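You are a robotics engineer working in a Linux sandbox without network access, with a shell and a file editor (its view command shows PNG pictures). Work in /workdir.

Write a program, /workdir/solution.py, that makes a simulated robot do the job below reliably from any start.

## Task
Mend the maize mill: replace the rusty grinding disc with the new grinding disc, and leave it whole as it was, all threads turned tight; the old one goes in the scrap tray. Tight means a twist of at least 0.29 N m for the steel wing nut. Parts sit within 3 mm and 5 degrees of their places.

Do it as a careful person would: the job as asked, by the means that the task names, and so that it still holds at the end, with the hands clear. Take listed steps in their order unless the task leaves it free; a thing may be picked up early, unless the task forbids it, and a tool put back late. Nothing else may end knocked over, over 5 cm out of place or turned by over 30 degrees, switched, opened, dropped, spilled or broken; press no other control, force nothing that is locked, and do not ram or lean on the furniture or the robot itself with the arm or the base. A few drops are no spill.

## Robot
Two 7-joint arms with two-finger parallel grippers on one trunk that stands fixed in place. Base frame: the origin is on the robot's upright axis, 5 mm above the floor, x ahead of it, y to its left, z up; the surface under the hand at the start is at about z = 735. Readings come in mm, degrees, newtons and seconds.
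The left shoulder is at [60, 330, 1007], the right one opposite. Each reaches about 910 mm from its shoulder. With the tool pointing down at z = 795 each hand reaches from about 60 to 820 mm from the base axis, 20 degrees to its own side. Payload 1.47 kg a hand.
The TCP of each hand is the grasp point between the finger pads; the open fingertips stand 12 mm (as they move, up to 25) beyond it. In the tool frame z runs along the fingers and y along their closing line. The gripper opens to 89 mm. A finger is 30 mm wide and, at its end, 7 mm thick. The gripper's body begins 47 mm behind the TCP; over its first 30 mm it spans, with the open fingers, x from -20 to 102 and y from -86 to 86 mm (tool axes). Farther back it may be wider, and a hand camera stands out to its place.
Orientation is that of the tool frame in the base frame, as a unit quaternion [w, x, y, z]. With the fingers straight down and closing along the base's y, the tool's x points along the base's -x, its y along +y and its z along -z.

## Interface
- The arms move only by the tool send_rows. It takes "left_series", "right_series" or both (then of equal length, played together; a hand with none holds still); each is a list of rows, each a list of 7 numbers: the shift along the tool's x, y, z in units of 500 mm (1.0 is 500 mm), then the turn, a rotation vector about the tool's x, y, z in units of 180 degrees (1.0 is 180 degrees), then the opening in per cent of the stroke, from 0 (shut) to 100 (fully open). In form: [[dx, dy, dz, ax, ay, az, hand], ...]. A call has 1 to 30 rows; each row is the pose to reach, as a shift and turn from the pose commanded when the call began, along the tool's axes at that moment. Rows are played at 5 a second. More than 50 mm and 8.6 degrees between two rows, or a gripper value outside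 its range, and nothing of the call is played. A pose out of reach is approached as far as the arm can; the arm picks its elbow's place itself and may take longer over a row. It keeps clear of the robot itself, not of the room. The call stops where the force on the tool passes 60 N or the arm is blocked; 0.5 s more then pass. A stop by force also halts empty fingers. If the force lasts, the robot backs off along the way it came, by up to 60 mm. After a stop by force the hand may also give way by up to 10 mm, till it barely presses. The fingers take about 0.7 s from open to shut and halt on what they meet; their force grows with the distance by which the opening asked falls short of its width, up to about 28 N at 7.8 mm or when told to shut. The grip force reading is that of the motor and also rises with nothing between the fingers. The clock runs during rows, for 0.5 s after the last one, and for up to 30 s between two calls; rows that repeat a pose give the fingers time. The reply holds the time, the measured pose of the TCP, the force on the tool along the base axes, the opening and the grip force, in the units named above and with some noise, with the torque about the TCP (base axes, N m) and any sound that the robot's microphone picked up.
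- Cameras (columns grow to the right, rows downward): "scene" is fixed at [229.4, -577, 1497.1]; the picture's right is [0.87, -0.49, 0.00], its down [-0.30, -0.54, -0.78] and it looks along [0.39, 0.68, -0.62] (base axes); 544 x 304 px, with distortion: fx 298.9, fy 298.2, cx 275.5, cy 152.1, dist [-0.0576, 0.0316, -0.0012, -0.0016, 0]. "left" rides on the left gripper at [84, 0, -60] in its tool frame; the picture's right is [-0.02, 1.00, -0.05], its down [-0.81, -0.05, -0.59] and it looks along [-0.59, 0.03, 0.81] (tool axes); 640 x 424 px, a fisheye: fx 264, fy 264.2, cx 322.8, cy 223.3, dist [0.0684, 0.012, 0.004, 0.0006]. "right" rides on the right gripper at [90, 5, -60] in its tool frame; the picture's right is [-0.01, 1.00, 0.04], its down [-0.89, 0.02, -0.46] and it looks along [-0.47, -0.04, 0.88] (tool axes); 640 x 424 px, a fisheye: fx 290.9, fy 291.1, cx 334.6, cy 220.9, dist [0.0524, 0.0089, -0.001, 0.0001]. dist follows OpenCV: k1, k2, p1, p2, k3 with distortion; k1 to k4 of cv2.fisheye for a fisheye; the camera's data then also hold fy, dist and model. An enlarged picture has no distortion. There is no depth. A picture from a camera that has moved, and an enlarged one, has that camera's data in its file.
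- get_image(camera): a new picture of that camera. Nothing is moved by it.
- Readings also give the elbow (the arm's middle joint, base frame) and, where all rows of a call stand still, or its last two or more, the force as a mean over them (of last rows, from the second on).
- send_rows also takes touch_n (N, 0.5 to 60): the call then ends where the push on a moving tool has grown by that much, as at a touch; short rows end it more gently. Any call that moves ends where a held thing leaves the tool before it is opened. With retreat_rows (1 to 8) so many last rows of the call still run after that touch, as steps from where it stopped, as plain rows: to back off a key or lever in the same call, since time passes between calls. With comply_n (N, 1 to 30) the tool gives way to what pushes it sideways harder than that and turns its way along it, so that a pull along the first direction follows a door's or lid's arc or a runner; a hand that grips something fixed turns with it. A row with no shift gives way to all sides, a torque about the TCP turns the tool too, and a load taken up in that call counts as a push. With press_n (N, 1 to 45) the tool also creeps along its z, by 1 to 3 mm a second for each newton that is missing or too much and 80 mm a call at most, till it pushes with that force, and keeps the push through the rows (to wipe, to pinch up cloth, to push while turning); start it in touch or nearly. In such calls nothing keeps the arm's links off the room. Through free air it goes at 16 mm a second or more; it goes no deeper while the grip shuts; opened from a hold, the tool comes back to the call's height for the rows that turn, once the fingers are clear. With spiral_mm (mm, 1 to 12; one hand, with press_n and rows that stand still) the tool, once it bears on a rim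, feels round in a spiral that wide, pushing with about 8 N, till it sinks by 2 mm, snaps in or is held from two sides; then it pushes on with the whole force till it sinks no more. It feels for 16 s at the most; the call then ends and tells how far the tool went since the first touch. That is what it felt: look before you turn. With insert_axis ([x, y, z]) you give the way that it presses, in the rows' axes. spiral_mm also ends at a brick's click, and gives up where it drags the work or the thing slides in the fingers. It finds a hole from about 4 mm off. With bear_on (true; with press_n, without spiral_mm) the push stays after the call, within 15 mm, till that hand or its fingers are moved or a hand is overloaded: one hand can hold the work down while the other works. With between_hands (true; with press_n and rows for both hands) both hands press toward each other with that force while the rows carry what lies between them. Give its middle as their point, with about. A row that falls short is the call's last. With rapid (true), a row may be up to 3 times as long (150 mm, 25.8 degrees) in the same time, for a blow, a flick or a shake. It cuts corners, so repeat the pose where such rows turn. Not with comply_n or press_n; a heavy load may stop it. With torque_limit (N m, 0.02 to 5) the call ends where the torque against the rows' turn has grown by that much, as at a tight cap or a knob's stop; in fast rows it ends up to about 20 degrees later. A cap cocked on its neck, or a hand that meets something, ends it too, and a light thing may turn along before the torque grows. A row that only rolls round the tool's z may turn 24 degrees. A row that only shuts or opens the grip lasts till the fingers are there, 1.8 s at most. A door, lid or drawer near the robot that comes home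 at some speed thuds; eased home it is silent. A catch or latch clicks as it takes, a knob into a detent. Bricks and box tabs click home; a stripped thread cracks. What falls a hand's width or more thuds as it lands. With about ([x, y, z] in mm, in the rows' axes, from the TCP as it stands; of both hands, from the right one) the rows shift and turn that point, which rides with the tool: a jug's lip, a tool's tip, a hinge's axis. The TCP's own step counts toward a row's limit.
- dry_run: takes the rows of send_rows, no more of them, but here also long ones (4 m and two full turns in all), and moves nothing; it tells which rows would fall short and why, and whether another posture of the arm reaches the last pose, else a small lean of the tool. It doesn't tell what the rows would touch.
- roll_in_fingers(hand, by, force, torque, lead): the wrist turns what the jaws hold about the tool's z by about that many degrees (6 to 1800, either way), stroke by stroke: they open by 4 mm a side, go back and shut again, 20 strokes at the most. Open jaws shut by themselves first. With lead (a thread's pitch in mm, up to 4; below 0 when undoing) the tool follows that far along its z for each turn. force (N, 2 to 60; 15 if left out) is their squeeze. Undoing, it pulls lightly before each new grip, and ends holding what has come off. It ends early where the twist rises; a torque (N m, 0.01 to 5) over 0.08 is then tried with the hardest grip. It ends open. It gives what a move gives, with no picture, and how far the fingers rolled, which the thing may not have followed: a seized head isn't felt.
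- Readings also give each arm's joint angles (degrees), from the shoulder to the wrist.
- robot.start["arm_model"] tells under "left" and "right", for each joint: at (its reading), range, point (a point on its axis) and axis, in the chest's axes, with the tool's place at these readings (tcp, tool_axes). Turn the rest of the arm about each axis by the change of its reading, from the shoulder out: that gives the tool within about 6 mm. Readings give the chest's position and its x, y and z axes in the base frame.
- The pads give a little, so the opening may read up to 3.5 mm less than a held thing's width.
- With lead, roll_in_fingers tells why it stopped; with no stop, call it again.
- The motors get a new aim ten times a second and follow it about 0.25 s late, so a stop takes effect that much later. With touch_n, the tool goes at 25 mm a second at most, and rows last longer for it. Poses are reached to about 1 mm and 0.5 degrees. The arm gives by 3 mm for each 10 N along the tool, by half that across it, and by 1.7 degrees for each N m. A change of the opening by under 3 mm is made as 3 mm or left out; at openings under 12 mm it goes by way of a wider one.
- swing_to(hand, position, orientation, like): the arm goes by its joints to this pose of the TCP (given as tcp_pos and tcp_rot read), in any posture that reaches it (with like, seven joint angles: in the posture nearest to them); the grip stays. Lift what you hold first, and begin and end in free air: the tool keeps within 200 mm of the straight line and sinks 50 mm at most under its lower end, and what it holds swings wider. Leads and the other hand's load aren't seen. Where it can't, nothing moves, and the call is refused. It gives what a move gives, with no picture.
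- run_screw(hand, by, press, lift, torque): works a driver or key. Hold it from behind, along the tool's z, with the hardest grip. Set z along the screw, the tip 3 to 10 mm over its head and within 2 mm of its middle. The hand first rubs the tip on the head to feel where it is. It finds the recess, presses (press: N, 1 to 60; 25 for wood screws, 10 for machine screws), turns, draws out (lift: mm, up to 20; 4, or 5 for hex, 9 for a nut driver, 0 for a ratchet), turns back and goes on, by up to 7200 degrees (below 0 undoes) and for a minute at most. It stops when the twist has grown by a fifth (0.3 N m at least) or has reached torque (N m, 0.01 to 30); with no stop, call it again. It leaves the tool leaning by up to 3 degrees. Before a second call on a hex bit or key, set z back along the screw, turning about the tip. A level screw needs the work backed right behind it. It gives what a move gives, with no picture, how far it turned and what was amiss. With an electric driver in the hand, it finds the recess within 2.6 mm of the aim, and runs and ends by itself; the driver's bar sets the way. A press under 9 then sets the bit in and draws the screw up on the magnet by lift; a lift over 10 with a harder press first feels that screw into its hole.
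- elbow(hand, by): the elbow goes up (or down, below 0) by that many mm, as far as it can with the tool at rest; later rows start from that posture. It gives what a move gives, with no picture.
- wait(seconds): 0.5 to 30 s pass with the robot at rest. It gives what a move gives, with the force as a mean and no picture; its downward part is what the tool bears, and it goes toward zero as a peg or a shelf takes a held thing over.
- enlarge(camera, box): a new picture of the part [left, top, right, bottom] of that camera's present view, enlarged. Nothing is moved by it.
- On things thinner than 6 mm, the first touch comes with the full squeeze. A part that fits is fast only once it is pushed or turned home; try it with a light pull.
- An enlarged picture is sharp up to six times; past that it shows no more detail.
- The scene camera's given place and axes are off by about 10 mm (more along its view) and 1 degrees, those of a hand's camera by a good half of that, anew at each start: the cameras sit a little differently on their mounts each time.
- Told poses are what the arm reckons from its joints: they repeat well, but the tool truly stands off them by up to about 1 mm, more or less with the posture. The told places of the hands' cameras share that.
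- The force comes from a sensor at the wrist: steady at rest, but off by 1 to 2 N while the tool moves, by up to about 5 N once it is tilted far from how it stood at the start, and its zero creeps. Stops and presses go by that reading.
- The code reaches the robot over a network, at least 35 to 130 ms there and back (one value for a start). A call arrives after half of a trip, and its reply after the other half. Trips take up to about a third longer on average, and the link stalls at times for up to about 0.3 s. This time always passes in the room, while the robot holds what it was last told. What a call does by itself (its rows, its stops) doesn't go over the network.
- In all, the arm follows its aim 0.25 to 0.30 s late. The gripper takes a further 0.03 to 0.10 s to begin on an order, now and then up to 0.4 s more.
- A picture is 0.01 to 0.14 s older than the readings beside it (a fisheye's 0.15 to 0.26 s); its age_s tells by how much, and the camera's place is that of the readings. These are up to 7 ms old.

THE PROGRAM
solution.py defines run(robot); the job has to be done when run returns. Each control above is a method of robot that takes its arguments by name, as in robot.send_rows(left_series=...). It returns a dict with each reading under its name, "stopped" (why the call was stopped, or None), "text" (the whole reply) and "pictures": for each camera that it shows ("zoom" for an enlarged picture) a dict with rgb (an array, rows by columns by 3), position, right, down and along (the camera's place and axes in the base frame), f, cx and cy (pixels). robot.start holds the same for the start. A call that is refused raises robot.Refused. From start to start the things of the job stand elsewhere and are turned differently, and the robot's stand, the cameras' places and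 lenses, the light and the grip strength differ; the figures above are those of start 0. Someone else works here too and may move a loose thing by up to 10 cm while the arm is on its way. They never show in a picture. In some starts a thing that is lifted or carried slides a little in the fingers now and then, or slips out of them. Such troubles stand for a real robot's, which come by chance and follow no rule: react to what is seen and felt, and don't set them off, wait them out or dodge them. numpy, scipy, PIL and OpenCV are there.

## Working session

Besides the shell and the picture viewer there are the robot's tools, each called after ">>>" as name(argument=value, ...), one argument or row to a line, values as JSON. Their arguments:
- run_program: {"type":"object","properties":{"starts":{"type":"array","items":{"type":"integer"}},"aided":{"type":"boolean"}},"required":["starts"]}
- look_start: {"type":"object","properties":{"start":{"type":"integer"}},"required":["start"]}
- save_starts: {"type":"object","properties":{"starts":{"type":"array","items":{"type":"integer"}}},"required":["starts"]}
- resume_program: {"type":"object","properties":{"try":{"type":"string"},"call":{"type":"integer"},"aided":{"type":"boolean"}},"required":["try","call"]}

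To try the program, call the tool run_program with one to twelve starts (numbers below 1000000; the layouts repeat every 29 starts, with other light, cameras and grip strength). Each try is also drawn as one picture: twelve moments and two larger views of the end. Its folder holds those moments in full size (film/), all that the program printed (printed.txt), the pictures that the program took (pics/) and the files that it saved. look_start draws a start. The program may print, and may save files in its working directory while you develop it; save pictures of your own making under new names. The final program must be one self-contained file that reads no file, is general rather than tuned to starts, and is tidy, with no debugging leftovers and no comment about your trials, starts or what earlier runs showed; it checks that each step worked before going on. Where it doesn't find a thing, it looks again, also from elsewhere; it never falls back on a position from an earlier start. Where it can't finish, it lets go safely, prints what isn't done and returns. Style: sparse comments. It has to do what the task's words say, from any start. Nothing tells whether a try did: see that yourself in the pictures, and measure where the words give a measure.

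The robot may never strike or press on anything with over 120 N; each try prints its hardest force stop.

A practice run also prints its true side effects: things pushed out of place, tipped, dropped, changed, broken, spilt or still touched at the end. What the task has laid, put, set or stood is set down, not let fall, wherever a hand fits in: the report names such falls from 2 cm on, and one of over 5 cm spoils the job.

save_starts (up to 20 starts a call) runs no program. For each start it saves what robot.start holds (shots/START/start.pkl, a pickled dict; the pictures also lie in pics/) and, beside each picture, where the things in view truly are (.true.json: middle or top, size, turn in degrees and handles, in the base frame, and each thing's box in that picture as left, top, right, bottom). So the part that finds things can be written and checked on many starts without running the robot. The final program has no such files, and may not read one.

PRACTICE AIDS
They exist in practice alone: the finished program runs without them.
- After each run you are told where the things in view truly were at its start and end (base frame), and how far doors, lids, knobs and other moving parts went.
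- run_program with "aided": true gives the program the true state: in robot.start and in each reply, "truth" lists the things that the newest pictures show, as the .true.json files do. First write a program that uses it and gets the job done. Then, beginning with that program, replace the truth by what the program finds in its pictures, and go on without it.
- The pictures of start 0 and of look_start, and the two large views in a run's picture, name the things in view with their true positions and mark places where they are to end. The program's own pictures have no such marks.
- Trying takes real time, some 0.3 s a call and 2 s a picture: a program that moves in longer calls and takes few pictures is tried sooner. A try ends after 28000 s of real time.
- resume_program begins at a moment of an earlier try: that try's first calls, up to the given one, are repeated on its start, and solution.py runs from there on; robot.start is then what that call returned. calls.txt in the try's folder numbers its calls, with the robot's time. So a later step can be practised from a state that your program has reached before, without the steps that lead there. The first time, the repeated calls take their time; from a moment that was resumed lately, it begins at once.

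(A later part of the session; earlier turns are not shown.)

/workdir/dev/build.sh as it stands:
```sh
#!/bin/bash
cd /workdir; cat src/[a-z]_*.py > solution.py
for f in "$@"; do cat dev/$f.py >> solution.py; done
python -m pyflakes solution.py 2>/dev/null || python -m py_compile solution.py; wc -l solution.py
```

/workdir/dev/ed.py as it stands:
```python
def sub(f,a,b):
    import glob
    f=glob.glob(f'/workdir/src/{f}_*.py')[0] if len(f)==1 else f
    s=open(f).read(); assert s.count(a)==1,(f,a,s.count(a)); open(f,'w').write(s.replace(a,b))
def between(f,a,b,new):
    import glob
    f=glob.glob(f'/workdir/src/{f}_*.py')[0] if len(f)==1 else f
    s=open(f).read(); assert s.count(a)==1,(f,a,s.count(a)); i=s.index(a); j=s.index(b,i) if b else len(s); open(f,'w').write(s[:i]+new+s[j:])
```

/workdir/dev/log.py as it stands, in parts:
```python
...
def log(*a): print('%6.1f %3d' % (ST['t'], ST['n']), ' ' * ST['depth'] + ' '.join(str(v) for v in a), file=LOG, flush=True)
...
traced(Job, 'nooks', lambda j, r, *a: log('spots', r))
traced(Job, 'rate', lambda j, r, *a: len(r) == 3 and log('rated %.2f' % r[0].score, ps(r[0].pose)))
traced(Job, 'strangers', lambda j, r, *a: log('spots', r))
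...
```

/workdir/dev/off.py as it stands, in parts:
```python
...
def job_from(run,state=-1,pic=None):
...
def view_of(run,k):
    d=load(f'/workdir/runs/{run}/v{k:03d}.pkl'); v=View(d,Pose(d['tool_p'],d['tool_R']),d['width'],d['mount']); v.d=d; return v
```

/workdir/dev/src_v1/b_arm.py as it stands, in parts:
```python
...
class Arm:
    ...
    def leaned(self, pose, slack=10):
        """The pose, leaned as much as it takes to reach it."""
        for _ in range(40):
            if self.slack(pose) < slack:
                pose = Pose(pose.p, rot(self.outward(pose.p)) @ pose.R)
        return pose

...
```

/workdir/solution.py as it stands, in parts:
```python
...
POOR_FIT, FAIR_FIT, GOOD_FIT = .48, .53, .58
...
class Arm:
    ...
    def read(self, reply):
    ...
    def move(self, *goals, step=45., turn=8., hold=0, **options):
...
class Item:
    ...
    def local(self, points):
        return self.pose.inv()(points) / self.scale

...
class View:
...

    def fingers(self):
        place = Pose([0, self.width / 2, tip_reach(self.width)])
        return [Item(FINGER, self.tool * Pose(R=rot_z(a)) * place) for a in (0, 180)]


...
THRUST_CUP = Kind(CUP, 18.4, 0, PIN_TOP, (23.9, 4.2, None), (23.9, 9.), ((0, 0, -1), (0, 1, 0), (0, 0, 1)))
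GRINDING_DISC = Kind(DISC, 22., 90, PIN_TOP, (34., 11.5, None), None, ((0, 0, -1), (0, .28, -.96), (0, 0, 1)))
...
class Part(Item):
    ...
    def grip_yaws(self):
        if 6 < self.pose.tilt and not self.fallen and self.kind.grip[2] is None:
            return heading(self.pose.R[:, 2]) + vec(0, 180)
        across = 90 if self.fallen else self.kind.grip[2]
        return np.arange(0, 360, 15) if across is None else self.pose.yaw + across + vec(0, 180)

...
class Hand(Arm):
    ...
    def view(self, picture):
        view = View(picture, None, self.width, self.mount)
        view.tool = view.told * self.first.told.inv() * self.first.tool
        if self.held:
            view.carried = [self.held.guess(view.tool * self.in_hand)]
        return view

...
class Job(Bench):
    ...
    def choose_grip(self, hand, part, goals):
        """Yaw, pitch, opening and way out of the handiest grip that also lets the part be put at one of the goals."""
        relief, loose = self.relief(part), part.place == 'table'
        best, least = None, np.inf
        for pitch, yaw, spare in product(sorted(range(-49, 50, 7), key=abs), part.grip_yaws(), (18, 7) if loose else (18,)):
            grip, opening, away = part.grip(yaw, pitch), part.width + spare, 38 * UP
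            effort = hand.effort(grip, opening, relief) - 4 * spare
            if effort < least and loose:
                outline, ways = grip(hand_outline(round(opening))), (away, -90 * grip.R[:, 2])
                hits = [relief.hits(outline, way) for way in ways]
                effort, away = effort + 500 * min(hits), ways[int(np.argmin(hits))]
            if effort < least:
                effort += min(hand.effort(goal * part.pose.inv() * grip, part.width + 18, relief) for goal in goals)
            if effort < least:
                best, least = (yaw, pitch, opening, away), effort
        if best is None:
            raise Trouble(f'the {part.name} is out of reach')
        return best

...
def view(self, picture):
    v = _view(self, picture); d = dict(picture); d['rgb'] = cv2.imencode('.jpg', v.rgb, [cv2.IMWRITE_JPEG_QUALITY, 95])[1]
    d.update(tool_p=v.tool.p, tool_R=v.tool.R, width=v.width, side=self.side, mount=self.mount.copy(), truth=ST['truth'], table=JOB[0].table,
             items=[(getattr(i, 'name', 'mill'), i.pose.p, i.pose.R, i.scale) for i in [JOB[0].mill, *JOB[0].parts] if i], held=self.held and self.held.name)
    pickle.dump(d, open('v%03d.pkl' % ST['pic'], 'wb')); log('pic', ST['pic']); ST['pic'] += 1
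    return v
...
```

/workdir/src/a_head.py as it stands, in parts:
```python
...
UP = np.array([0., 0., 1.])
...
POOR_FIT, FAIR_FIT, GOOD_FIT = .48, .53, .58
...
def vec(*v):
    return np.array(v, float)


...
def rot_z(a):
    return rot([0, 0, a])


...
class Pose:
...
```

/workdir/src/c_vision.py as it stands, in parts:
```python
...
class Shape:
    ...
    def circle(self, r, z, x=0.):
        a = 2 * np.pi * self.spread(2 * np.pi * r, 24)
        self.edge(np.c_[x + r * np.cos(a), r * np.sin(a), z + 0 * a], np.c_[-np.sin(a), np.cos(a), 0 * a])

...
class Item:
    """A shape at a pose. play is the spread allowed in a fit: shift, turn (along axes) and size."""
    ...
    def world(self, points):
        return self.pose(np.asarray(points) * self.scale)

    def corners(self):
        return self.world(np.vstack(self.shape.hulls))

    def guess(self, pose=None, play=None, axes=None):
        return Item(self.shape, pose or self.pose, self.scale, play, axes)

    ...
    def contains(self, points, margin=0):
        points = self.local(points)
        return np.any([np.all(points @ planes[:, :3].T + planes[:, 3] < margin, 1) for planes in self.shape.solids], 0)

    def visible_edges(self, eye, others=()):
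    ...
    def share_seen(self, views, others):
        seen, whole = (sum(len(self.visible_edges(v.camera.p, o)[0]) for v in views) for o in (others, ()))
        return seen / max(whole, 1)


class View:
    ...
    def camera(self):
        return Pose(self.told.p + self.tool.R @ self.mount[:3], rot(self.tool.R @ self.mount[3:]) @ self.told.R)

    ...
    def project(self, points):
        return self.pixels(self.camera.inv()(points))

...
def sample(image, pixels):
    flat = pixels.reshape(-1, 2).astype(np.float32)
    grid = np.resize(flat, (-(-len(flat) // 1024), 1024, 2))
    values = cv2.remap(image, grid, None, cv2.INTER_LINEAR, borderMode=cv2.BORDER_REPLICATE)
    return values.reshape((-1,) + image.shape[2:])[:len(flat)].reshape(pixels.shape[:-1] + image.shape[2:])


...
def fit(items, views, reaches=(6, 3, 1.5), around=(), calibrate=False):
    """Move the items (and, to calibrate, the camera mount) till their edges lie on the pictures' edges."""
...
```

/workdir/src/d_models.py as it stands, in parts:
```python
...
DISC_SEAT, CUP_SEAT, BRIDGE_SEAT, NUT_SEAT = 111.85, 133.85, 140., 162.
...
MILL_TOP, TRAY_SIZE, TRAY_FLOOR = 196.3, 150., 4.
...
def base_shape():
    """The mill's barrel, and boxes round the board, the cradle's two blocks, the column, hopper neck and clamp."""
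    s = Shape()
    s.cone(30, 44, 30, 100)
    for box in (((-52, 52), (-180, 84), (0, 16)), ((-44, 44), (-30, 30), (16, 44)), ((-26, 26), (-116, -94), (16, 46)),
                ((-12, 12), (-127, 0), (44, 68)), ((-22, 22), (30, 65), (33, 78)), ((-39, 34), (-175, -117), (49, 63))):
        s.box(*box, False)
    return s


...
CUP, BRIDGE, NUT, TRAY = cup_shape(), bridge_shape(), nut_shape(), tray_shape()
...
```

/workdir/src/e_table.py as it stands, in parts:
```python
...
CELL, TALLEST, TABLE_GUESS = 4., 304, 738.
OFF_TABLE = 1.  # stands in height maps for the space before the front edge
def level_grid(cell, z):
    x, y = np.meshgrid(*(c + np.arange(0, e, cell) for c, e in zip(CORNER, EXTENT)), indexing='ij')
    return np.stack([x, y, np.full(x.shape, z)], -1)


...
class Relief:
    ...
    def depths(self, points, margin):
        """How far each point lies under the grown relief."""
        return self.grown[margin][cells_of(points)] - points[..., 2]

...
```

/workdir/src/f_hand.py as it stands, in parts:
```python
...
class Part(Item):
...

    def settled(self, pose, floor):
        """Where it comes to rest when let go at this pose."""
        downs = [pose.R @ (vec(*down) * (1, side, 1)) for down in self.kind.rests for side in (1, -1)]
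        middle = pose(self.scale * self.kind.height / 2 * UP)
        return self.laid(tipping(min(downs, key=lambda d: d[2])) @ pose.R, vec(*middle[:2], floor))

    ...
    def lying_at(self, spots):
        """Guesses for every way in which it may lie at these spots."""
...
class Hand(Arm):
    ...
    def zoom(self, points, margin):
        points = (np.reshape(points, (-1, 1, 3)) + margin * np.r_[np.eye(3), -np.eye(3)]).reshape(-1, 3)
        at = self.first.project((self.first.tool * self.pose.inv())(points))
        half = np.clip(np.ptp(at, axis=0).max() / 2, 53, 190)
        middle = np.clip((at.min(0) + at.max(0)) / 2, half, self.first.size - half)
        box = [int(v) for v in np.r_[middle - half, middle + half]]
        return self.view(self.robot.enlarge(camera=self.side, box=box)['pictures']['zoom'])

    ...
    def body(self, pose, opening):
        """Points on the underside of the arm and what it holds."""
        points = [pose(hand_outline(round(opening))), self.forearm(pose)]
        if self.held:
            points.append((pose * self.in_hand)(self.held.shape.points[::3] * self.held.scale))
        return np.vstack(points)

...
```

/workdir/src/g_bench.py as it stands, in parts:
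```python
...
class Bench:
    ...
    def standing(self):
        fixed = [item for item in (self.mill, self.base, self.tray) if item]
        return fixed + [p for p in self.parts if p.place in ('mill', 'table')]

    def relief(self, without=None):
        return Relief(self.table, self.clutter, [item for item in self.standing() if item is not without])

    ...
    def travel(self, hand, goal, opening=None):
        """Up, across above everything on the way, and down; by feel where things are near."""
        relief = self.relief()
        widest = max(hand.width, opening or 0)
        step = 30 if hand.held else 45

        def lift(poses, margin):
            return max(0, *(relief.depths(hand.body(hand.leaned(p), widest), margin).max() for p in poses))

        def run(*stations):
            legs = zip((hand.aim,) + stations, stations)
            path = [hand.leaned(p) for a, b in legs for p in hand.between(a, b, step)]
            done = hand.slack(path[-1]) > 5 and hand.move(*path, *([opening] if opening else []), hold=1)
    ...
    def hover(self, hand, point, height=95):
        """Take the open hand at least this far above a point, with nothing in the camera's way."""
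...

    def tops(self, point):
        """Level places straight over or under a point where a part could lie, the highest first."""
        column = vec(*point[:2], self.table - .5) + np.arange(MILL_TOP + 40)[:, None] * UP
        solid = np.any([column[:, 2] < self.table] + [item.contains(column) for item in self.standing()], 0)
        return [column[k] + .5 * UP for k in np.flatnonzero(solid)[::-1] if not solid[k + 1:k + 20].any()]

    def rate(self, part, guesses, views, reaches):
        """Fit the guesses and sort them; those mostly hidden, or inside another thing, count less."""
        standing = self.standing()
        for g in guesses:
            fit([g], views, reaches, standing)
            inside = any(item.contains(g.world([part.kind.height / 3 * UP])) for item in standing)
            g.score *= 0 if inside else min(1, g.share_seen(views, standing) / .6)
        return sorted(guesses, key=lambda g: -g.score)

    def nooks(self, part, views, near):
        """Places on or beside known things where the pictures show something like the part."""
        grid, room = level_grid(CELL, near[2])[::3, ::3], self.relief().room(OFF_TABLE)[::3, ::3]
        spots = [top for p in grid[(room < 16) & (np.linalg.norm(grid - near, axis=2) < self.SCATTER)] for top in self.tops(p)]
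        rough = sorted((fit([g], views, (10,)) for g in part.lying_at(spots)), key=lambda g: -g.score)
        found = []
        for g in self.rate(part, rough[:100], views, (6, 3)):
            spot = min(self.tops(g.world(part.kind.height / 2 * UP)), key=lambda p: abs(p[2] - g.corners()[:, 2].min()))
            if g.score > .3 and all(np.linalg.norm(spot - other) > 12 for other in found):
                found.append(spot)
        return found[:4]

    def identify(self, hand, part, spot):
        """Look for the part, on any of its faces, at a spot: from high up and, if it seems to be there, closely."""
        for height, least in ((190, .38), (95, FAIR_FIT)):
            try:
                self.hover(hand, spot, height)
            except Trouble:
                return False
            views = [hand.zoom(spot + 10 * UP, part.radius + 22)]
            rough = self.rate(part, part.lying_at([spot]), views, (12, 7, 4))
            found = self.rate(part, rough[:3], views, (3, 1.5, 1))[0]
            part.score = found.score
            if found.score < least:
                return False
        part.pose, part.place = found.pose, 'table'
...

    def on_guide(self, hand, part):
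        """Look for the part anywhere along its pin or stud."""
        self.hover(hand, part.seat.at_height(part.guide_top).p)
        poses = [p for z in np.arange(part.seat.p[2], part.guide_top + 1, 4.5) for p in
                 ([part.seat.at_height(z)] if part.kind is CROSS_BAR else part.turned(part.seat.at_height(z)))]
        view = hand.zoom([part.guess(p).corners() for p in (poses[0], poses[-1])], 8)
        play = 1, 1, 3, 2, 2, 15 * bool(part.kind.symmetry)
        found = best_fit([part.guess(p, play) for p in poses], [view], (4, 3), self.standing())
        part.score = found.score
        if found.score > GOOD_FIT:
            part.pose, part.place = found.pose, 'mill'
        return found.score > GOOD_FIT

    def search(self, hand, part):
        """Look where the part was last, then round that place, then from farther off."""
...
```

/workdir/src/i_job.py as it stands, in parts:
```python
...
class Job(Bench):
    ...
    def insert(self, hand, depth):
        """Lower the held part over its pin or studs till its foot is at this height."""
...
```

```bash
cd /workdir && python - <<'EOF'
import sys; sys.path.insert(0,'dev')
from ed import *
sub('d',"((-52, 52), (-180, 84), (0, 16)), ((-44, 44), (-30, 30), (16, 44))","((-56, 56), (-180, 84), (0, 16)), ((-49, 49), (-30, 30), (16, 44))")
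sub('g',"""        widest = max(hand.width, opening or 0)
""","""        openings = {hand.width, opening or hand.width}
""")
sub('g',"""            return max(0, *(relief.depths(hand.body(hand.leaned(p), widest), margin).max() for p in poses))
""","""            return max(0, *(relief.depths(hand.body(hand.leaned(p), w), margin).max() for p in poses for w in openings))
""")
EOF
grep -n 'DROP far\|DROP brass' runs/020_start26/log.txt; grep -v '\. send' runs/020_start26/log.txt | awk '/DROP far/{f=1} /not found/{if(f)exit} f' | grep -v '> rate\|> travel\|> identify' | sed 's/  */ /g; s/array//g' | cut -c1-200 | head -50; dev/L 020_start3 780 900 150 | grep 'seen\|held\|grip\|TROUBLE\|stand_up\|touch_n' | tail -14
```

```text
290: 373.2 204  DROP far wing nut (-48, -56)
761: 806.7 398  DROP brass cup (-68, -36)
 373.2 204 DROP far wing nut (-48, -56)
 378.6 208 TROUBLE dropped on purpose
 378.6 208 > remove far wing nut
 378.6 208 > search left far wing nut
 383.4 211 pic 36
 383.4 211 rated 0.13 [558.7 59.7 738.9] y-93.2 t0.0
 383.4 211 = seen False far wing nut score 0.13 [549. 55.7 915.8] y-77.1 t0.5 TRUE d [ 76. -135.3 181.8] y-155.0 t102
 390.1 214 pic 37
 390.1 215 pic 38
 396.1 218 pic 39
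 396.1 219 pic 40
 401.8 222 pic 41
 401.8 223 pic 42
 401.8 223 > strangers 
 401.8 223 spots [([457.2 , 177.2 , 738.85]), ([ 662. , -108. , 738.85]), ([506.8 , 357.2 , 738.85]), ([941.63, -44.72, 738.85]), ([540.63, 469.89, 738.85]), ([464.68, 539.63, 738.85])]
 408.3 226 pic 43
 408.3 226 rated 0.32 [456.9 183.6 747.7] y-96.7 t109.1
 408.3 226 = seen False far wing nut score 0.32 [549. 55.7 915.8] y-77.1 t0.5 TRUE d [ 76. -135.3 181.8] y-155.0 t102
 414.2 229 pic 44
 414.2 229 rated 0.23 [ 659. -123.6 747.4] y-10.5 t96.6
 414.2 229 = seen False far wing nut score 0.23 [549. 55.7 915.8] y-77.1 t0.5 TRUE d [ 76. -135.3 181.8] y-155.0 t102
 420.1 232 pic 45
 420.1 232 rated 0.17 [504.7 374.1 747.8] y-155.8 t101.1
 420.1 232 = seen False far wing nut score 0.17 [549. 55.7 915.8] y-77.1 t0.5 TRUE d [ 76. -135.3 181.8] y-155.0 t102
 424.2 235 TROUBLE the left hand could not get to its place
 424.2 235 = seen False far wing nut score 0.17 [549. 55.7 915.8] y-77.1 t0.5 TRUE d [ 76. -135.3 181.8] y-155.0 t102
 428.0 238 pic 46
 428.0 238 rated 0.10 [532.1 464.1 748. ] y-108.0 t101.0
 428.0 238 = seen False far wing nut score 0.10 [549. 55.7 915.8] y-77.1 t0.5 TRUE d [ 76. -135.3 181.8] y-155.0 t102
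 432.6 241 pic 47
 432.6 241 rated 0.01 [462.2 538.4 738.9] y11.7 t0.0
 432.6 241 = seen False far wing nut score 0.01 [549. 55.7 915.8] y-77.1 t0.5 TRUE d [ 76. -135.3 181.8] y-155.0 t102
 432.6 241 > nooks far wing nut 
 432.6 241 spots [([612.6 , 137.65, 895.85]), ([631.12, 128.9 , 892.85]), ([617.06, 122.52, 900.85]), ([550.59, 135.21, 906.85])]
 467.8 244 pic 48
 467.8 244 rated 0.57 [605.2 137.7 902.9] y176.0 t94.5
 472.0 247 pic 49
 472.0 247 rated 0.48 [606.8 138.1 903. ] y175.8 t98.3
 472.0 247 = seen False far wing nut score 0.48 [549. 55.7 915.8] y-77.1 t0.5 TRUE d [ 76. -135.3 181.8] y-155.0 t102
 476.4 250 pic 50
 476.4 250 rated 0.43 [639.8 136.8 903.7] y174.9 t97.3
 480.8 253 pic 51
 480.8 253 rated 0.43 [634.4 136.2 902.9] y176.0 t101.6
 480.8 253 = seen False far wing nut score 0.43 [549. 55.7 915.8] y-77.1 t0.5 TRUE d [ 76. -135.3 181.8] y-155.0 t102
 485.1 256 pic 52
 485.1 256 rated 0.52 [612.2 117.5 909.2] y-2.0 t89.6
 489.4 259 pic 53
 489.4 259 rated 0.38 [623.1 125.3 900.7] y-48.5 t0.0
 489.4 259 = seen False far wing nut score 0.38 [549. 55.7 915.8] y-77.1 t0.5 TRUE d [ 76. -135.3 181.8] y-155.0 t102
 494.1 262 pic 54
 850.2 423 = seen True bridge score 0.74 [636.6 10.8 876.4] y-5.9 t0.0 TRUE d [ 0.6 -0.2 1.4] y-96.0 t0
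 853.8 425 . l 9 {'touch_n': 5} [636.3,10.9,939.9] w 22.8 f [-0.2,0.1,0.5] m [-0.03,-0.02,0.0] q [45,44,-29,61,20,78,13] 
 857.4 428 = held bridge score 0.75 in_hand [ 0.82 -0.23 63.97] axis [-0.45 0.29] yaw -0.1 [636.4 10.2 918.9] y-5.6 t0.0 TRUE d [ 0.4 -0.8 0.9] y-96.0
 862.1 431 = held bridge score 0.71 in_hand [ 0.28 -0.11 64.65] axis [-0.14 0.09] yaw 0.0 [449.9 127.7 789.5] y-30.2 t0.8 TRUE d [-0.1 -0.3 0.5] y-120
 865.5 433 . l 8 {'touch_n': 4} [451.8,127.4,815.1] w 5.6 f [-0.2,0.0,-2.0] m [-0.01,-0.03,0.0] q [59,10,-32,133,9,37,-9] 
 867.2 434 . l 23 {'touch_n': 4} [451.9,127.6,808.8] w 5.6 f [-0.1,0.0,-1.8] m [-0.02,-0.02,0.0] q [59,11,-31,133,10,36,-10] / stopped in row 6 (left 
 869.0 436 = seen True bridge score 0.77 [452. 127.2 744.3] y-30.1 t0.0 TRUE d [-0. -0.8 0.3] y-120.0 t0
 869.0 436 > choose_grip left brass cup 
 869.0 436 = grip (np.int64(150),0,np.float64(40.36235747798466),array([ 0.,0.,38.]))
 873.9 439 = seen True brass cup score 0.82 [636.5 10.7 870.2] y-6.0 t0.0 TRUE d [ 0.5 -0.3 0.2] y-96.0 t0
 876.5 440 . l 9 {'touch_n': 5} [636.2,11.2,899.2] w 40.0 f [0.1,0.0,0.5] m [-0.01,0.02,0.01] q [45,44,-27,67,19,72,-10] 
 879.1 443 = held brass cup score 0.78 in_hand [-0.72 0.07 30.08] axis [ 0.08 -0.4 ] yaw -24.3 [635.1 11.2 887.5] y-6.0 t0.5 TRUE d [-0.9 0.2 -0.5] y-
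 884.6 447 TROUBLE dropped on purpose
 887.7 450 = seen False brass cup score 0.26 [567.1 -54.3 917.3] y-5.9 t0.4 TRUE d [-22.9 -19.3 158.3] y-94.0 t0
```

```bash
cd /workdir && cat > dev/t16.py <<'EOF'
from off import *
run='020_start26'; k=43
j=job_from(run,0,k)
for p in j.parts: p.place='mill' if p.pose.p[2]>j.table+90 else 'table'
p=j.nuts[1]; p.place='lost'; v=view_of(run,k); spot=vec(457.2,177.2,j.table)
print([(t['centre'],t['yaw'],t['tilt']) for t in v.d['truth'] if 'nut' in t['name']])
r=j.rate(p,p.lying_at([spot]),[v],(12,7,4))
im=v.rgb.copy()
for g in r[:8]: print('%.2f'%g.score,g.pose.p,round(g.pose.yaw),round(g.pose.tilt),g.share_seen([v],j.standing()))
for g,c in zip(r[:2],((255,0,0),(0,255,0))):
    for q in v.project(g.visible_edges(v.camera.p)[0]): cv2.circle(im,tuple(map(int,q)),1,c,-1)
for it in j.standing():
    for q in v.project(it.visible_edges(v.camera.p)[0]): cv2.circle(im,tuple(map(int,q)),1,(0,0,255),-1)
cv2.imwrite('s.jpg',im[...,::-1])
EOF
cd dev; python t16.py
```

```text
[([417.0, 170.0, 749.0], 112.0, 0), ([473.0, 191.0, 751.0], -155.0, 102)]
0.25 [462.09 185.33 738.9 ] -33 0 0.9039145907473309
0.25 [455.47 182.07 747.43] -95 100 0.9515418502202643
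0.25 [458.15 182.16 746.99] -71 101 0.8408163265306122
0.24 [461.84 184.71 738.78] -30 0 0.9077490774907749
0.23 [461.89 184.8  738.8 ] -20 0 0.9191176470588235
0.23 [456.94 181.   747.5 ] -59 100 0.9142857142857143
0.23 [468.3  183.69 757.52] -47 180 0.9695652173913043
0.22 [461.9  184.49 738.77] 12 0 0.9222614840989399
```

View /workdir/dev/s.jpg

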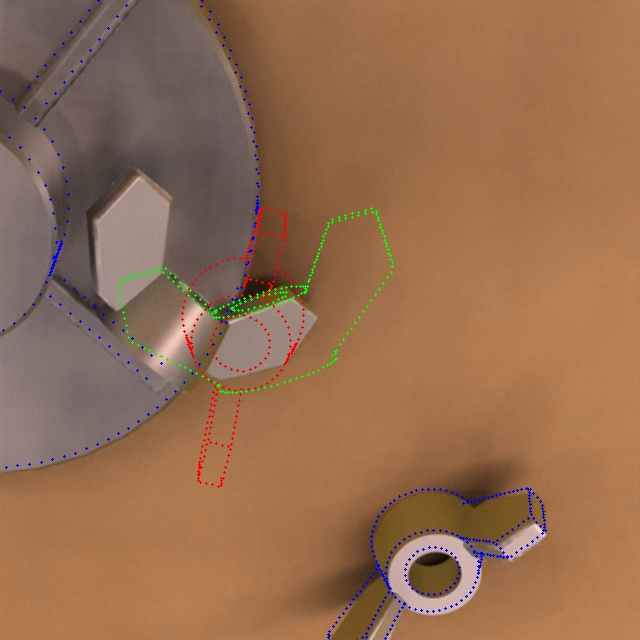

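```bash
cd /workdir && python - <<'EOF'
import sys; sys.path.insert(0,'dev')
from ed import *
between('g',"    def tops(","    def on_guide",'''    def tops(self, point):
        """Level places straight over or under a point where a part could lie, the highest first."""
        column = vec(*point[:2], self.table - .5) + np.arange(MILL_TOP)[:, None] * UP
        solid = np.any([column[:, 2] < self.table] + [item.contains(column) for item in self.standing()], 0)
        levels = np.flatnonzero(solid[:int(CUP_SEAT * self.mill.scale) - 5])
        return [column[k] + .5 * UP for k in levels[::-1] if not solid[k + 1:k + 20].any()] or [column[0] + .5 * UP]

    def rate(self, part, guesses, views, reaches):
        """Fit the guesses and sort them; those mostly hidden, or inside another thing, count less."""
        standing = self.standing()
        for g in guesses:
            fit([g], views, reaches, standing)
            inside = any(item.contains(g.world([part.kind.height / 3 * UP])) for item in standing)
            g.score *= 0 if inside else min(1, g.share_seen(views, standing) / .6)
        return sorted(guesses, key=lambda g: -g.score)

    def matches(self, part, points, views, count):
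        """The best fits of the part, lying in any way on whatever is at these points."""
        guesses = part.lying_at([top for point in points for top in self.tops(point)])
        rough = sorted((fit([g], views, (10,)) for g in guesses), key=lambda g: -g.score)
        return self.rate(part, rough[:count], views, (6, 3))

    def nooks(self, part, views, near):
        """Places on or beside known things where the pictures show something like the part."""
        grid, room = level_grid(CELL, near[2])[::3, ::3], self.relief().room(OFF_TABLE)[::3, ::3]
        found = []
        for g in self.matches(part, grid[(room < 16) & (np.linalg.norm(grid - near, axis=2) < self.SCATTER)], views, 100):
            if g.score > .3 and all(np.linalg.norm(part.foot(g.pose) - other) > 12 for other in found):
                found.append(part.foot(g.pose))
        return found[:4]

    def identify(self, hand, part, spot):
        """Look for the part around a spot: from high up and, if it seems to be there, closely."""
        pattern = np.array([np.zeros(3)] + [rot_z(a)[:, 0] for a in range(0, 360, 60)])
        for height, spread, least in ((190, 16, .38), (95, 4, FAIR_FIT)):
            try:
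                self.hover(hand, spot, height)
            except Trouble:
                return False
            views = [hand.zoom(spot + 10 * UP, part.radius + spread + 14)]
            found = self.rate(part, self.matches(part, spot + spread * pattern, views, 40)[:5], views, (3, 1.5, 1))[0]
            part.score, spot = found.score, part.foot(found.pose)
            if found.score < least:
                return False
        part.pose, part.place = found.pose, 'table'
        return True

''')
sub('f','''    def settled(self''','''    def foot(self, pose):
        """The spot under its middle on which it lies at this pose."""
        placed = self.guess(pose)
        return vec(*placed.world(self.kind.height / 2 * UP)[:2], placed.corners()[:, 2].min())

    def settled(self''')
sub('dev/log.py',"len(r) == 3 and","len(r) == 5 and")
EOF
nproc
cat > dev/t17.py <<'EOF'
from off import *
import re,time
from multiprocessing import Pool
np.set_printoptions(suppress=True,precision=0)
cases=[]
for f in sorted(glob.glob('/workdir/runs/02[0]_*/log.txt')+glob.glob('/workdir/runs/019_*/log.txt')):
    run=f.split('/')[3]; name=None
    for l in open(f):
        m=re.search(r'> identify left (.*)',l)
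        if m: name=m[1].strip(); n=0
        if '= seen' in l: name=None
        if not name: continue
        m=re.search(r'> travel left \[([^]]*)\]',l)
        if m: spot=np.array(m[1].split(),float)
        m=re.search(r' pic (\d+)',l)
        if m: k=int(m[1])
        m=re.search(r'rated ([\d.]+)',l)
        if m: cases.append((run,name,k,spot,float(m[1]),n)); n+=1
def go(c):
    run,name,k,spot,old,n=c; v=view_of(run,k); j=job_from(run,0,k if 'new' not in name else None)
    for p in j.parts: p.place='mill' if np.linalg.norm(p.pose.p-p.seat.p)<20 else 'table' if p.pose.p[2]<j.table+60 else 'lost'
    p=[p for p in j.parts if p.name==name][0]; p.place='lost'; t0=time.time()
    pattern = np.array([np.zeros(3)] + [rot_z(a)[:, 0] for a in range(0, 360, 60)])
    f=j.rate(p,j.matches(p,spot+(16,4)[n]*pattern,[v],40)[:5],[v],(3,1.5,1))[0]
    T=[t for t in v.d['truth'] if name.split()[-1] in t['name'] and ('new' in t['name'])==('new' in name)]
    c=f.world(p.kind.height/2*UP); t=min(T,key=lambda t:np.linalg.norm(t['centre']-c),default=None)
    return run,name,k,n,old,f.score,(c-t['centre'] if t else vec(99,99,99)),(t['tilt']-f.pose.tilt if t else 0),(np.hypot(*(spot-t['centre'])[:2]) if t else 99),time.time()-t0
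if __name__=='__main__':
    cv2.setNumThreads(1); print(len(cases))
    R=Pool(2).map(go,cases,1); pickle.dump(R,open('/tmp/r17.pkl','wb'))
    hit=[r for r in R if np.linalg.norm(r[6])<5 and abs(r[7])<12]; miss=[r for r in R if not any(r is h for h in hit)]
    for n in (0,1): print('hits',n,sorted((round(r[5],2),r[4]) for r in hit if r[3]==n)[:10],sum(r[3]==n for r in hit))
    print('time',np.mean([r[-1] for r in R]))
    for r in miss:
        if r[5]>.45 or r[8]<25: print(r[0],r[1],r[2:5],'%.2f'%r[5],r[6],'%.0f %.0f'%r[7:9])
EOF
cd dev; OMP_NUM_THREADS=1 OPENBLAS_NUM_THREADS=1 timeout 560 python t17.py
```

```text
2
270
hits 0 [(0.32, 0.2), (0.67, 0.45), (0.69, 0.23), (0.71, 0.32), (0.71, 0.71), (0.71, 0.71), (0.72, 0.29), (0.72, 0.72), (0.72, 0.73), (0.72, 0.73)] 56
hits 1 [(0.66, 0.67), (0.68, 0.69), (0.71, 0.71), (0.72, 0.72), (0.72, 0.73), (0.72, 0.73), (0.73, 0.73), (0.73, 0.73), (0.73, 0.74), (0.73, 0.74)] 46
time 1.5654273209748444
019_start23 brass cup (71, 0, 0.27) 0.48 [-125.  -14.    8.] -88 114
019_start23 brass cup (72, 0, 0.28) 0.49 [-140.   -5.    8.] -88 135
019_start23 brass cup (73, 0, 0.23) 0.55 [ 71. -56.  -8.] -68 91
019_start26 brass cup (70, 0, 0.09) 0.49 [-163. -205.    7.] -86 241
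019_start26 brass cup (71, 0, 0.43) 0.57 [-153. -211.   14.] -91 240
019_start26 brass cup (73, 0, 0.29) 0.46 [-112. -235.    8.] -90 238
020_start14 near wing nut (24, 0, 0.18) 0.49 [ 1. -5. -0.] -180 27
020_start23 brass cup (72, 1, 0.22) 0.22 [ -4.  11. -12.] -84 17
020_start23 brass cup (74, 0, 0.24) 0.52 [ 3. 49. 85.] -90 38
020_start23 brass cup (80, 0, 0.36) 0.46 [33. 69. 99.] -81 78
020_start23 brass cup (81, 0, 0.46) 0.51 [-2. 53. 84.] -96 52
020_start23 brass cup (82, 1, 0.45) 0.50 [-0. 55. 85.] -90 52
020_start23 brass cup (83, 0, 0.41) 0.47 [-4. 63. 86.] -83 71
020_start23 brass cup (93, 0, 0.27) 0.75 [-150.   11.   10.] -88 150
020_start23 brass cup (96, 0, 0.54) 0.53 [20. 36. 97.] -88 37
020_start23 brass cup (97, 1, 0.62) 0.59 [ 7. 38.  2.] -88 37
020_start26 far wing nut (50, 0, 0.43) 0.47 [168. -71. 107.] 2 170
020_start26 far wing nut (81, 0, 0.43) 0.47 [168. -71. 107.] 1 171
020_start26 brass cup (109, 0, 0.18) 0.46 [219. 396. 739.] -0 468
020_start26 brass cup (111, 0, 0.31) 0.62 [291.  25. 755.] -1 301
020_start26 brass cup (112, 0, 0.44) 0.59 [243.  73. 840.] 5 254
020_start26 brass cup (113, 1, 0.41) 0.46 [245.  73. 840.] 1 254
020_start26 brass cup (126, 0, 0.49) 0.47 [244.  71. 845.] 9 249
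020_start26 brass cup (141, 0, 0.17) 0.47 [220. 394. 740.] 0 470
020_start26 brass cup (143, 0, 0.35) 0.51 [306.  -5. 755.] 0 300
020_start3 brass cup (77, 0, 0.27) 0.53 [ 89. -61.   2.] -103 122
```

```bash
cd /workdir/dev && cat > t18.py <<'EOF'
from t17 import *
def colour(g,v):
    c=g.corners(); m=np.zeros(v.rgb.shape[:2],np.uint8)
    for h in g.shape.hulls: cv2.fillConvexPoly(m,cv2.convexHull(v.project(g.world(h)).astype(np.int32)),1)
    px=v.rgb[m>0].astype(float)+5
    return np.median(px/px.sum(1,keepdims=True),0)*100
ims=[]
for run,k in (('019_start23',73),('019_start26',71),('020_start23',74),('020_start23',93),('020_start23',97),('020_start26',111),('020_start26',112),('020_start3',77)):
    run,name,k,spot,old,n=[c for c in cases if c[0]==run and c[2]==k][0]
    v=view_of(run,k); j=job_from(run,0,k)
    for p in j.parts: p.place='mill' if np.linalg.norm(p.pose.p-p.seat.p)<20 else 'table' if p.pose.p[2]<j.table+60 else 'lost'
    p=[p for p in j.parts if p.name==name][0]; p.place='lost'
    pattern = np.array([np.zeros(3)] + [rot_z(a)[:, 0] for a in range(0, 360, 60)])
    f=j.rate(p,j.matches(p,spot+(16,4)[n]*pattern,[v],40)[:5],[v],(3,1.5,1))[0]
    im=v.rgb.copy(); print(run,k,'%.2f'%f.score,'share %.2f'%f.share_seen([v],j.standing()),colour(f,v))
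    for q in v.project(f.visible_edges(v.camera.p,j.standing())[0]): cv2.circle(im,tuple(map(int,q)),2,(255,0,0),-1)
    for it in j.standing():
        for q in v.project(it.visible_edges(v.camera.p)[0]): cv2.circle(im,tuple(map(int,np.clip(q,-9,999))),2,(0,0,255),-1)
    ims.append(cv2.resize(im,(360,360),interpolation=cv2.INTER_AREA))
cv2.imwrite('s.jpg',np.vstack([np.hstack(ims[:4]),np.hstack(ims[4:])])[...,::-1])
EOF
python t18.py
```

```text
019_start23 73 0.55 share 1.00 [46. 35. 18.]
019_start26 71 0.57 share 0.85 [38. 33. 29.]
020_start23 74 0.52 share 0.82 [42. 35. 22.]
020_start23 93 0.75 share 0.73 [33. 35. 33.]
020_start23 97 0.59 share 0.69 [44. 34. 22.]
020_start26 111 0.62 share 0.49 [39. 33. 29.]
020_start26 112 0.59 share 0.82 [40. 32. 28.]
020_start3 77 0.53 share 1.00 [39. 35. 26.]
```

View /workdir/dev/s.jpg

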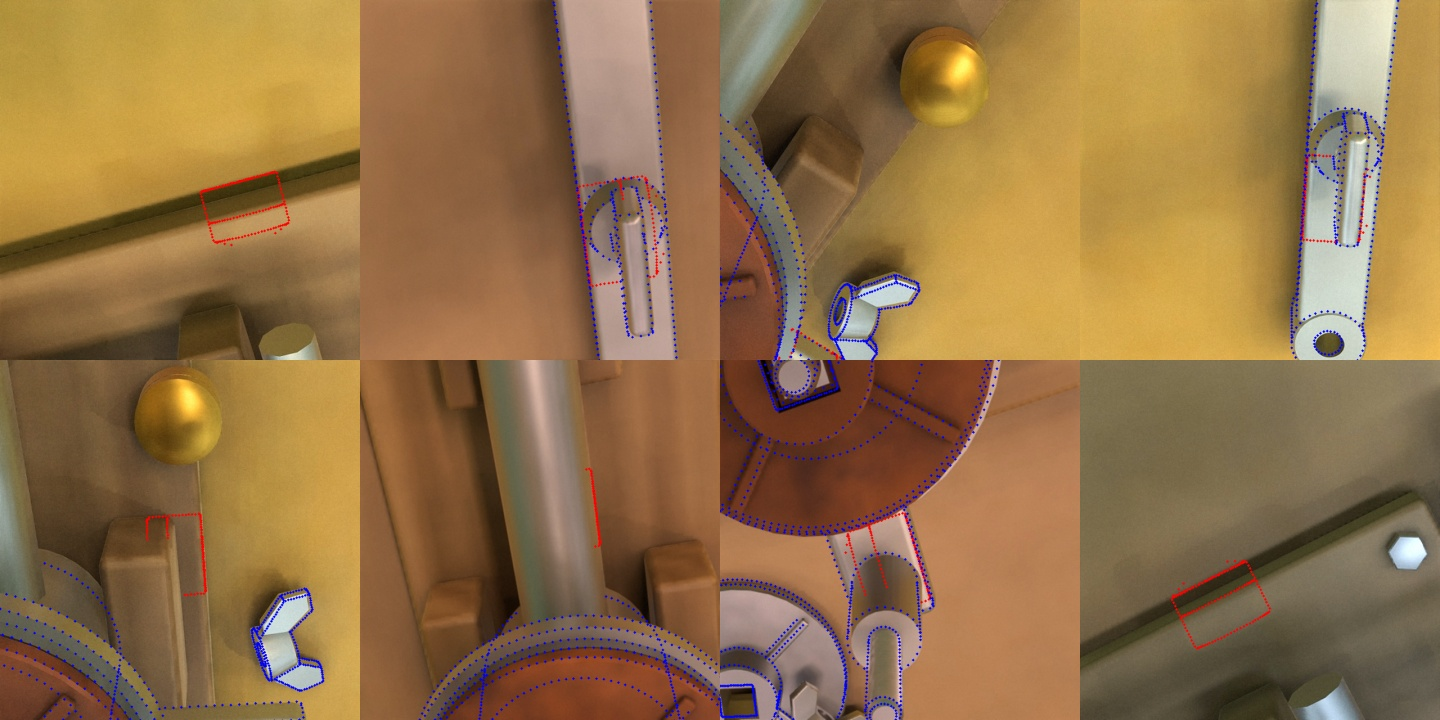

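```bash
cd /workdir/dev && cat > t19.py <<'EOF'
from off import *
import re
np.set_printoptions(suppress=True,precision=0)
def colour(g,v):
    mid=g.world(9*UP); px=sample(v.rgb,v.project(mid+.6*(g.world(g.shape.points)-mid))).astype(float)+5
    return np.median(px/px.sum(1,keepdims=True),0)*100
for f in sorted(glob.glob('/workdir/runs/0[12][0459]_*/log.txt')):
    run=f.split('/')[3]; out=[]; s=1
    for l in open(f):
        m=re.search(r'= mill .* s ([\d.]+)',l)
        if m: s=float(m[1])
        m=re.search(r' pic (\d+)',l)
        if m: k=int(m[1])
        if '= seen True brass cup' in l:
            try: v=view_of(run,k)
            except Exception: continue
            T=[t for t in v.d['truth'] if 'cup' in t['name']]
            if T: c=colour(Item(CUP,Pose(vec(*T[0]['centre'])-9*UP),s),v); out.append('%d/%d(%d)'%(c[0],c[2],T[0]['tilt']))
    if out: print(run,' '.join(out[:9]))
EOF
python t19.py
```

```text
010_start105 47/12(0) 46/12(0) 45/14(0) 46/13(0) 46/13(0)
010_start106 48/14(0) 48/14(0) 48/14(0) 48/15(0)
010_start109 47/12(0) 47/13(0) 47/13(0) 47/13(0)
010_start39 50/10(0) 49/11(0) 50/11(0) 50/10(0)
010_start4 47/14(0) 47/15(0) 46/15(0) 47/14(0)
010_start8 49/9(0) 47/12(0) 47/11(0) 48/10(0)
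014_start112 48/15(0) 53/10(90) 55/9(90) 53/10(90) 47/16(90) 55/9(0)
014_start115 46/15(0) 48/13(88) 51/10(88) 51/10(90) 45/16(90) 51/10(0)
014_start118 45/14(0) 45/14(90) 51/6(90) 51/6(90) 45/13(90) 48/10(0)
015_start116 49/9(0) 48/10(0) 49/10(0) 48/10(0)
015_start117 45/13(0) 45/13(0) 45/14(0) 45/14(0)
015_start119 46/14(0) 45/14(0) 45/14(0) 46/14(0)
015_start121 50/9(0) 50/9(0) 49/10(0) 50/9(0) 50/10(0)
015_start122 48/13(0) 46/14(0) 47/14(0) 47/14(0)
015_start125 46/16(0) 46/16(0) 46/16(0) 45/16(0)
015_start127 50/12(0) 49/12(0) 49/12(0) 49/12(0)
015_start128 45/15(0) 45/15(0) 46/15(0) 46/15(0)
015_start129 48/13(0) 47/14(0) 48/14(0) 48/13(0)
015_start130 48/15(0) 47/15(0) 48/15(0) 47/15(0)
015_start131 47/15(0) 46/16(0) 46/16(0) 47/15(0) 47/15(0)
015_start133 48/14(0) 48/14(0) 47/14(0) 48/14(0)
019_start20 49/12(0) 50/10(90) 48/12(90) 48/12(90) 49/12(90) 55/5(0)
019_start23 50/12(0) 50/11(0)
019_start26 53/10(0) 53/10(0)
019_start9 46/16(0) 46/17(0) 46/16(0) 46/17(0) 46/17(0)
020_start14 47/16(0) 47/16(90) 45/17(90) 45/18(90)
020_start20 48/13(0) 48/13(180) 56/7(180) 56/5(180) 56/5(179) 49/13(179) 56/4(90) 55/9(90) 56/7(90)
020_start23 50/12(0) 50/11(0)
020_start26 53/10(0)
020_start3 44/15(0) 44/16(0) 46/14(0) 44/15(0)
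020_start9 47/16(0) 46/16(90) 46/17(90) 46/17(90)
```

```bash
cd /workdir && python - <<'EOF'
import sys; sys.path.insert(0,'dev')
from ed import *
sub('c','''    def fingers(self):''','''    def shows_brass(self, item):
        points = item.world(item.shape.points)
        colours = sample(self.rgb, self.project(.6 * points + .4 * points.mean(0))) + 5.
        return np.median(colours[:, 2] / colours.sum(1)) < .21

    def fingers(self):''')
between('g','''        """Fit the guesses and sort them;''',"    def matches",'''        """Fit the guesses and sort them; those mostly hidden count less, implausible ones not at all."""
        standing = self.standing()
        for g in guesses:
            fit([g], views, reaches, standing)
            inside = any(item.contains(g.world([part.kind.height / 3 * UP])) for item in standing)
            off_colour = part.kind is THRUST_CUP and not any(view.shows_brass(g) for view in views)
            g.score *= 0 if inside or off_colour else min(1, g.share_seen(views, standing) / .6)
        return sorted(guesses, key=lambda g: -g.score)

''')
EOF
cd dev; OMP_NUM_THREADS=1 OPENBLAS_NUM_THREADS=1 timeout 560 python t17.py; cd ..; dev/build.sh; awk 'length>120' solution.py | wc -l; awk 'length>125' solution.py
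```

```text
270
hits 0 [(0.32, 0.2), (0.67, 0.45), (0.69, 0.23), (0.71, 0.32), (0.71, 0.71), (0.71, 0.71), (0.72, 0.29), (0.72, 0.72), (0.72, 0.73), (0.72, 0.73)] 56
hits 1 [(0.66, 0.67), (0.68, 0.69), (0.71, 0.71), (0.72, 0.72), (0.72, 0.73), (0.72, 0.73), (0.73, 0.73), (0.73, 0.73), (0.73, 0.74), (0.73, 0.74)] 46
time 1.4434454608846594
019_start23 brass cup (73, 0, 0.23) 0.55 [ 71. -56.  -8.] -68 91
020_start14 near wing nut (24, 0, 0.18) 0.49 [ 1. -5. -0.] -180 27
020_start23 brass cup (72, 1, 0.22) 0.22 [ -4.  11. -12.] -84 17
020_start23 brass cup (80, 0, 0.36) 0.46 [33. 69. 99.] -81 78
020_start23 brass cup (96, 0, 0.54) 0.49 [19. 34. 98.] -85 37
020_start26 far wing nut (50, 0, 0.43) 0.47 [168. -71. 107.] 2 170
020_start26 far wing nut (81, 0, 0.43) 0.47 [168. -71. 107.] 1 171
020_start26 brass cup (109, 0, 0.18) 0.46 [219. 396. 739.] -0 468
020_start26 brass cup (126, 0, 0.49) 0.48 [259.  68. 782.] 0 249
020_start26 brass cup (141, 0, 0.17) 0.47 [220. 394. 740.] 0 470
020_start26 brass cup (143, 0, 0.35) 0.51 [306.  -5. 755.] 0 300
1760 solution.py
5
```

```bash
cd /workdir && python - <<'EOF'
import sys; sys.path.insert(0,'dev')
from ed import *
sub('g',"(95, 4, FAIR_FIT)):","(95, 4, FAIR_FIT if part.kind is GRINDING_DISC else GOOD_FIT)):")
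EOF
dev/build.sh; awk 'length>120' solution.py
```

```text
1760 solution.py
            self.read(self.robot.swing_to(hand=self.side, position=goal.p.tolist(), orientation=[w, x, y, z], like=like))
                if run(clear) and (clear.p[2] < goal.p[2] + .5 or hand.move(hand.leaned(goal), step=5, hold=1, touch_n=5)):
        for g in self.matches(part, grid[(room < 16) & (np.linalg.norm(grid - near, axis=2) < self.SCATTER)], views, 100):
        for pitch, yaw, spare in product(sorted(range(-49, 50, 7), key=abs), part.grip_yaws(), (18, 7) if loose else (18,)):
        layers = [(p.shape, self.mill.local(p.seat.p)[2]) for p in self.parts if p.place == 'mill' and p not in self.nuts]
```

```bash
cd /workdir && python - <<'EOF'
import sys; sys.path.insert(0,'dev')
from ed import *
sub('b',"""            self.read(self.robot.swing_to(hand=self.side, position=goal.p.tolist(), orientation=[w, x, y, z], like=like))
""","""            self.read(self.robot.swing_to(hand=self.side, position=goal.p.tolist(), orientation=[w, x, y, z],
                                          like=like))
""")
sub('g',"""                if run(clear) and (clear.p[2] < goal.p[2] + .5 or hand.move(hand.leaned(goal), step=5, hold=1, touch_n=5)):
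""","""                all_free = clear.p[2] < goal.p[2] + .5
                if run(clear) and (all_free or hand.move(hand.leaned(goal), step=5, hold=1, touch_n=5)):
""")
sub('g',"""        found = []
        for g in self.matches(part, grid[(room < 16) & (np.linalg.norm(grid - near, axis=2) < self.SCATTER)], views, 100):
""","""        points, found = grid[(room < 16) & (np.linalg.norm(grid - near, axis=2) < self.SCATTER)], []
        for g in self.matches(part, points, views, 100):
""")
sub('i',"""        best, least = None, np.inf
        for pitch, yaw, spare in product(sorted(range(-49, 50, 7), key=abs), part.grip_yaws(), (18, 7) if loose else (18,)):
""","""        pitches, best, least = sorted(range(-49, 50, 7), key=abs), None, np.inf
        for pitch, yaw, spare in product(pitches, part.grip_yaws(), (18, 7) if loose else (18,)):
""")
sub('i',"""        layers = [(p.shape, self.mill.local(p.seat.p)[2]) for p in self.parts if p.place == 'mill' and p not in self.nuts]
""","""        layers = [(p.shape, self.mill.local(p.seat.p)[2]) for p in self.parts
                  if p.place == 'mill' and p not in self.nuts]
""")
EOF
dev/build.sh; awk 'length>120' solution.py; cp solution.py dev/solution_v2.py; rm -rf dev/src_v2; cp -r src dev/src_v2
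```

```text
1763 solution.py
```

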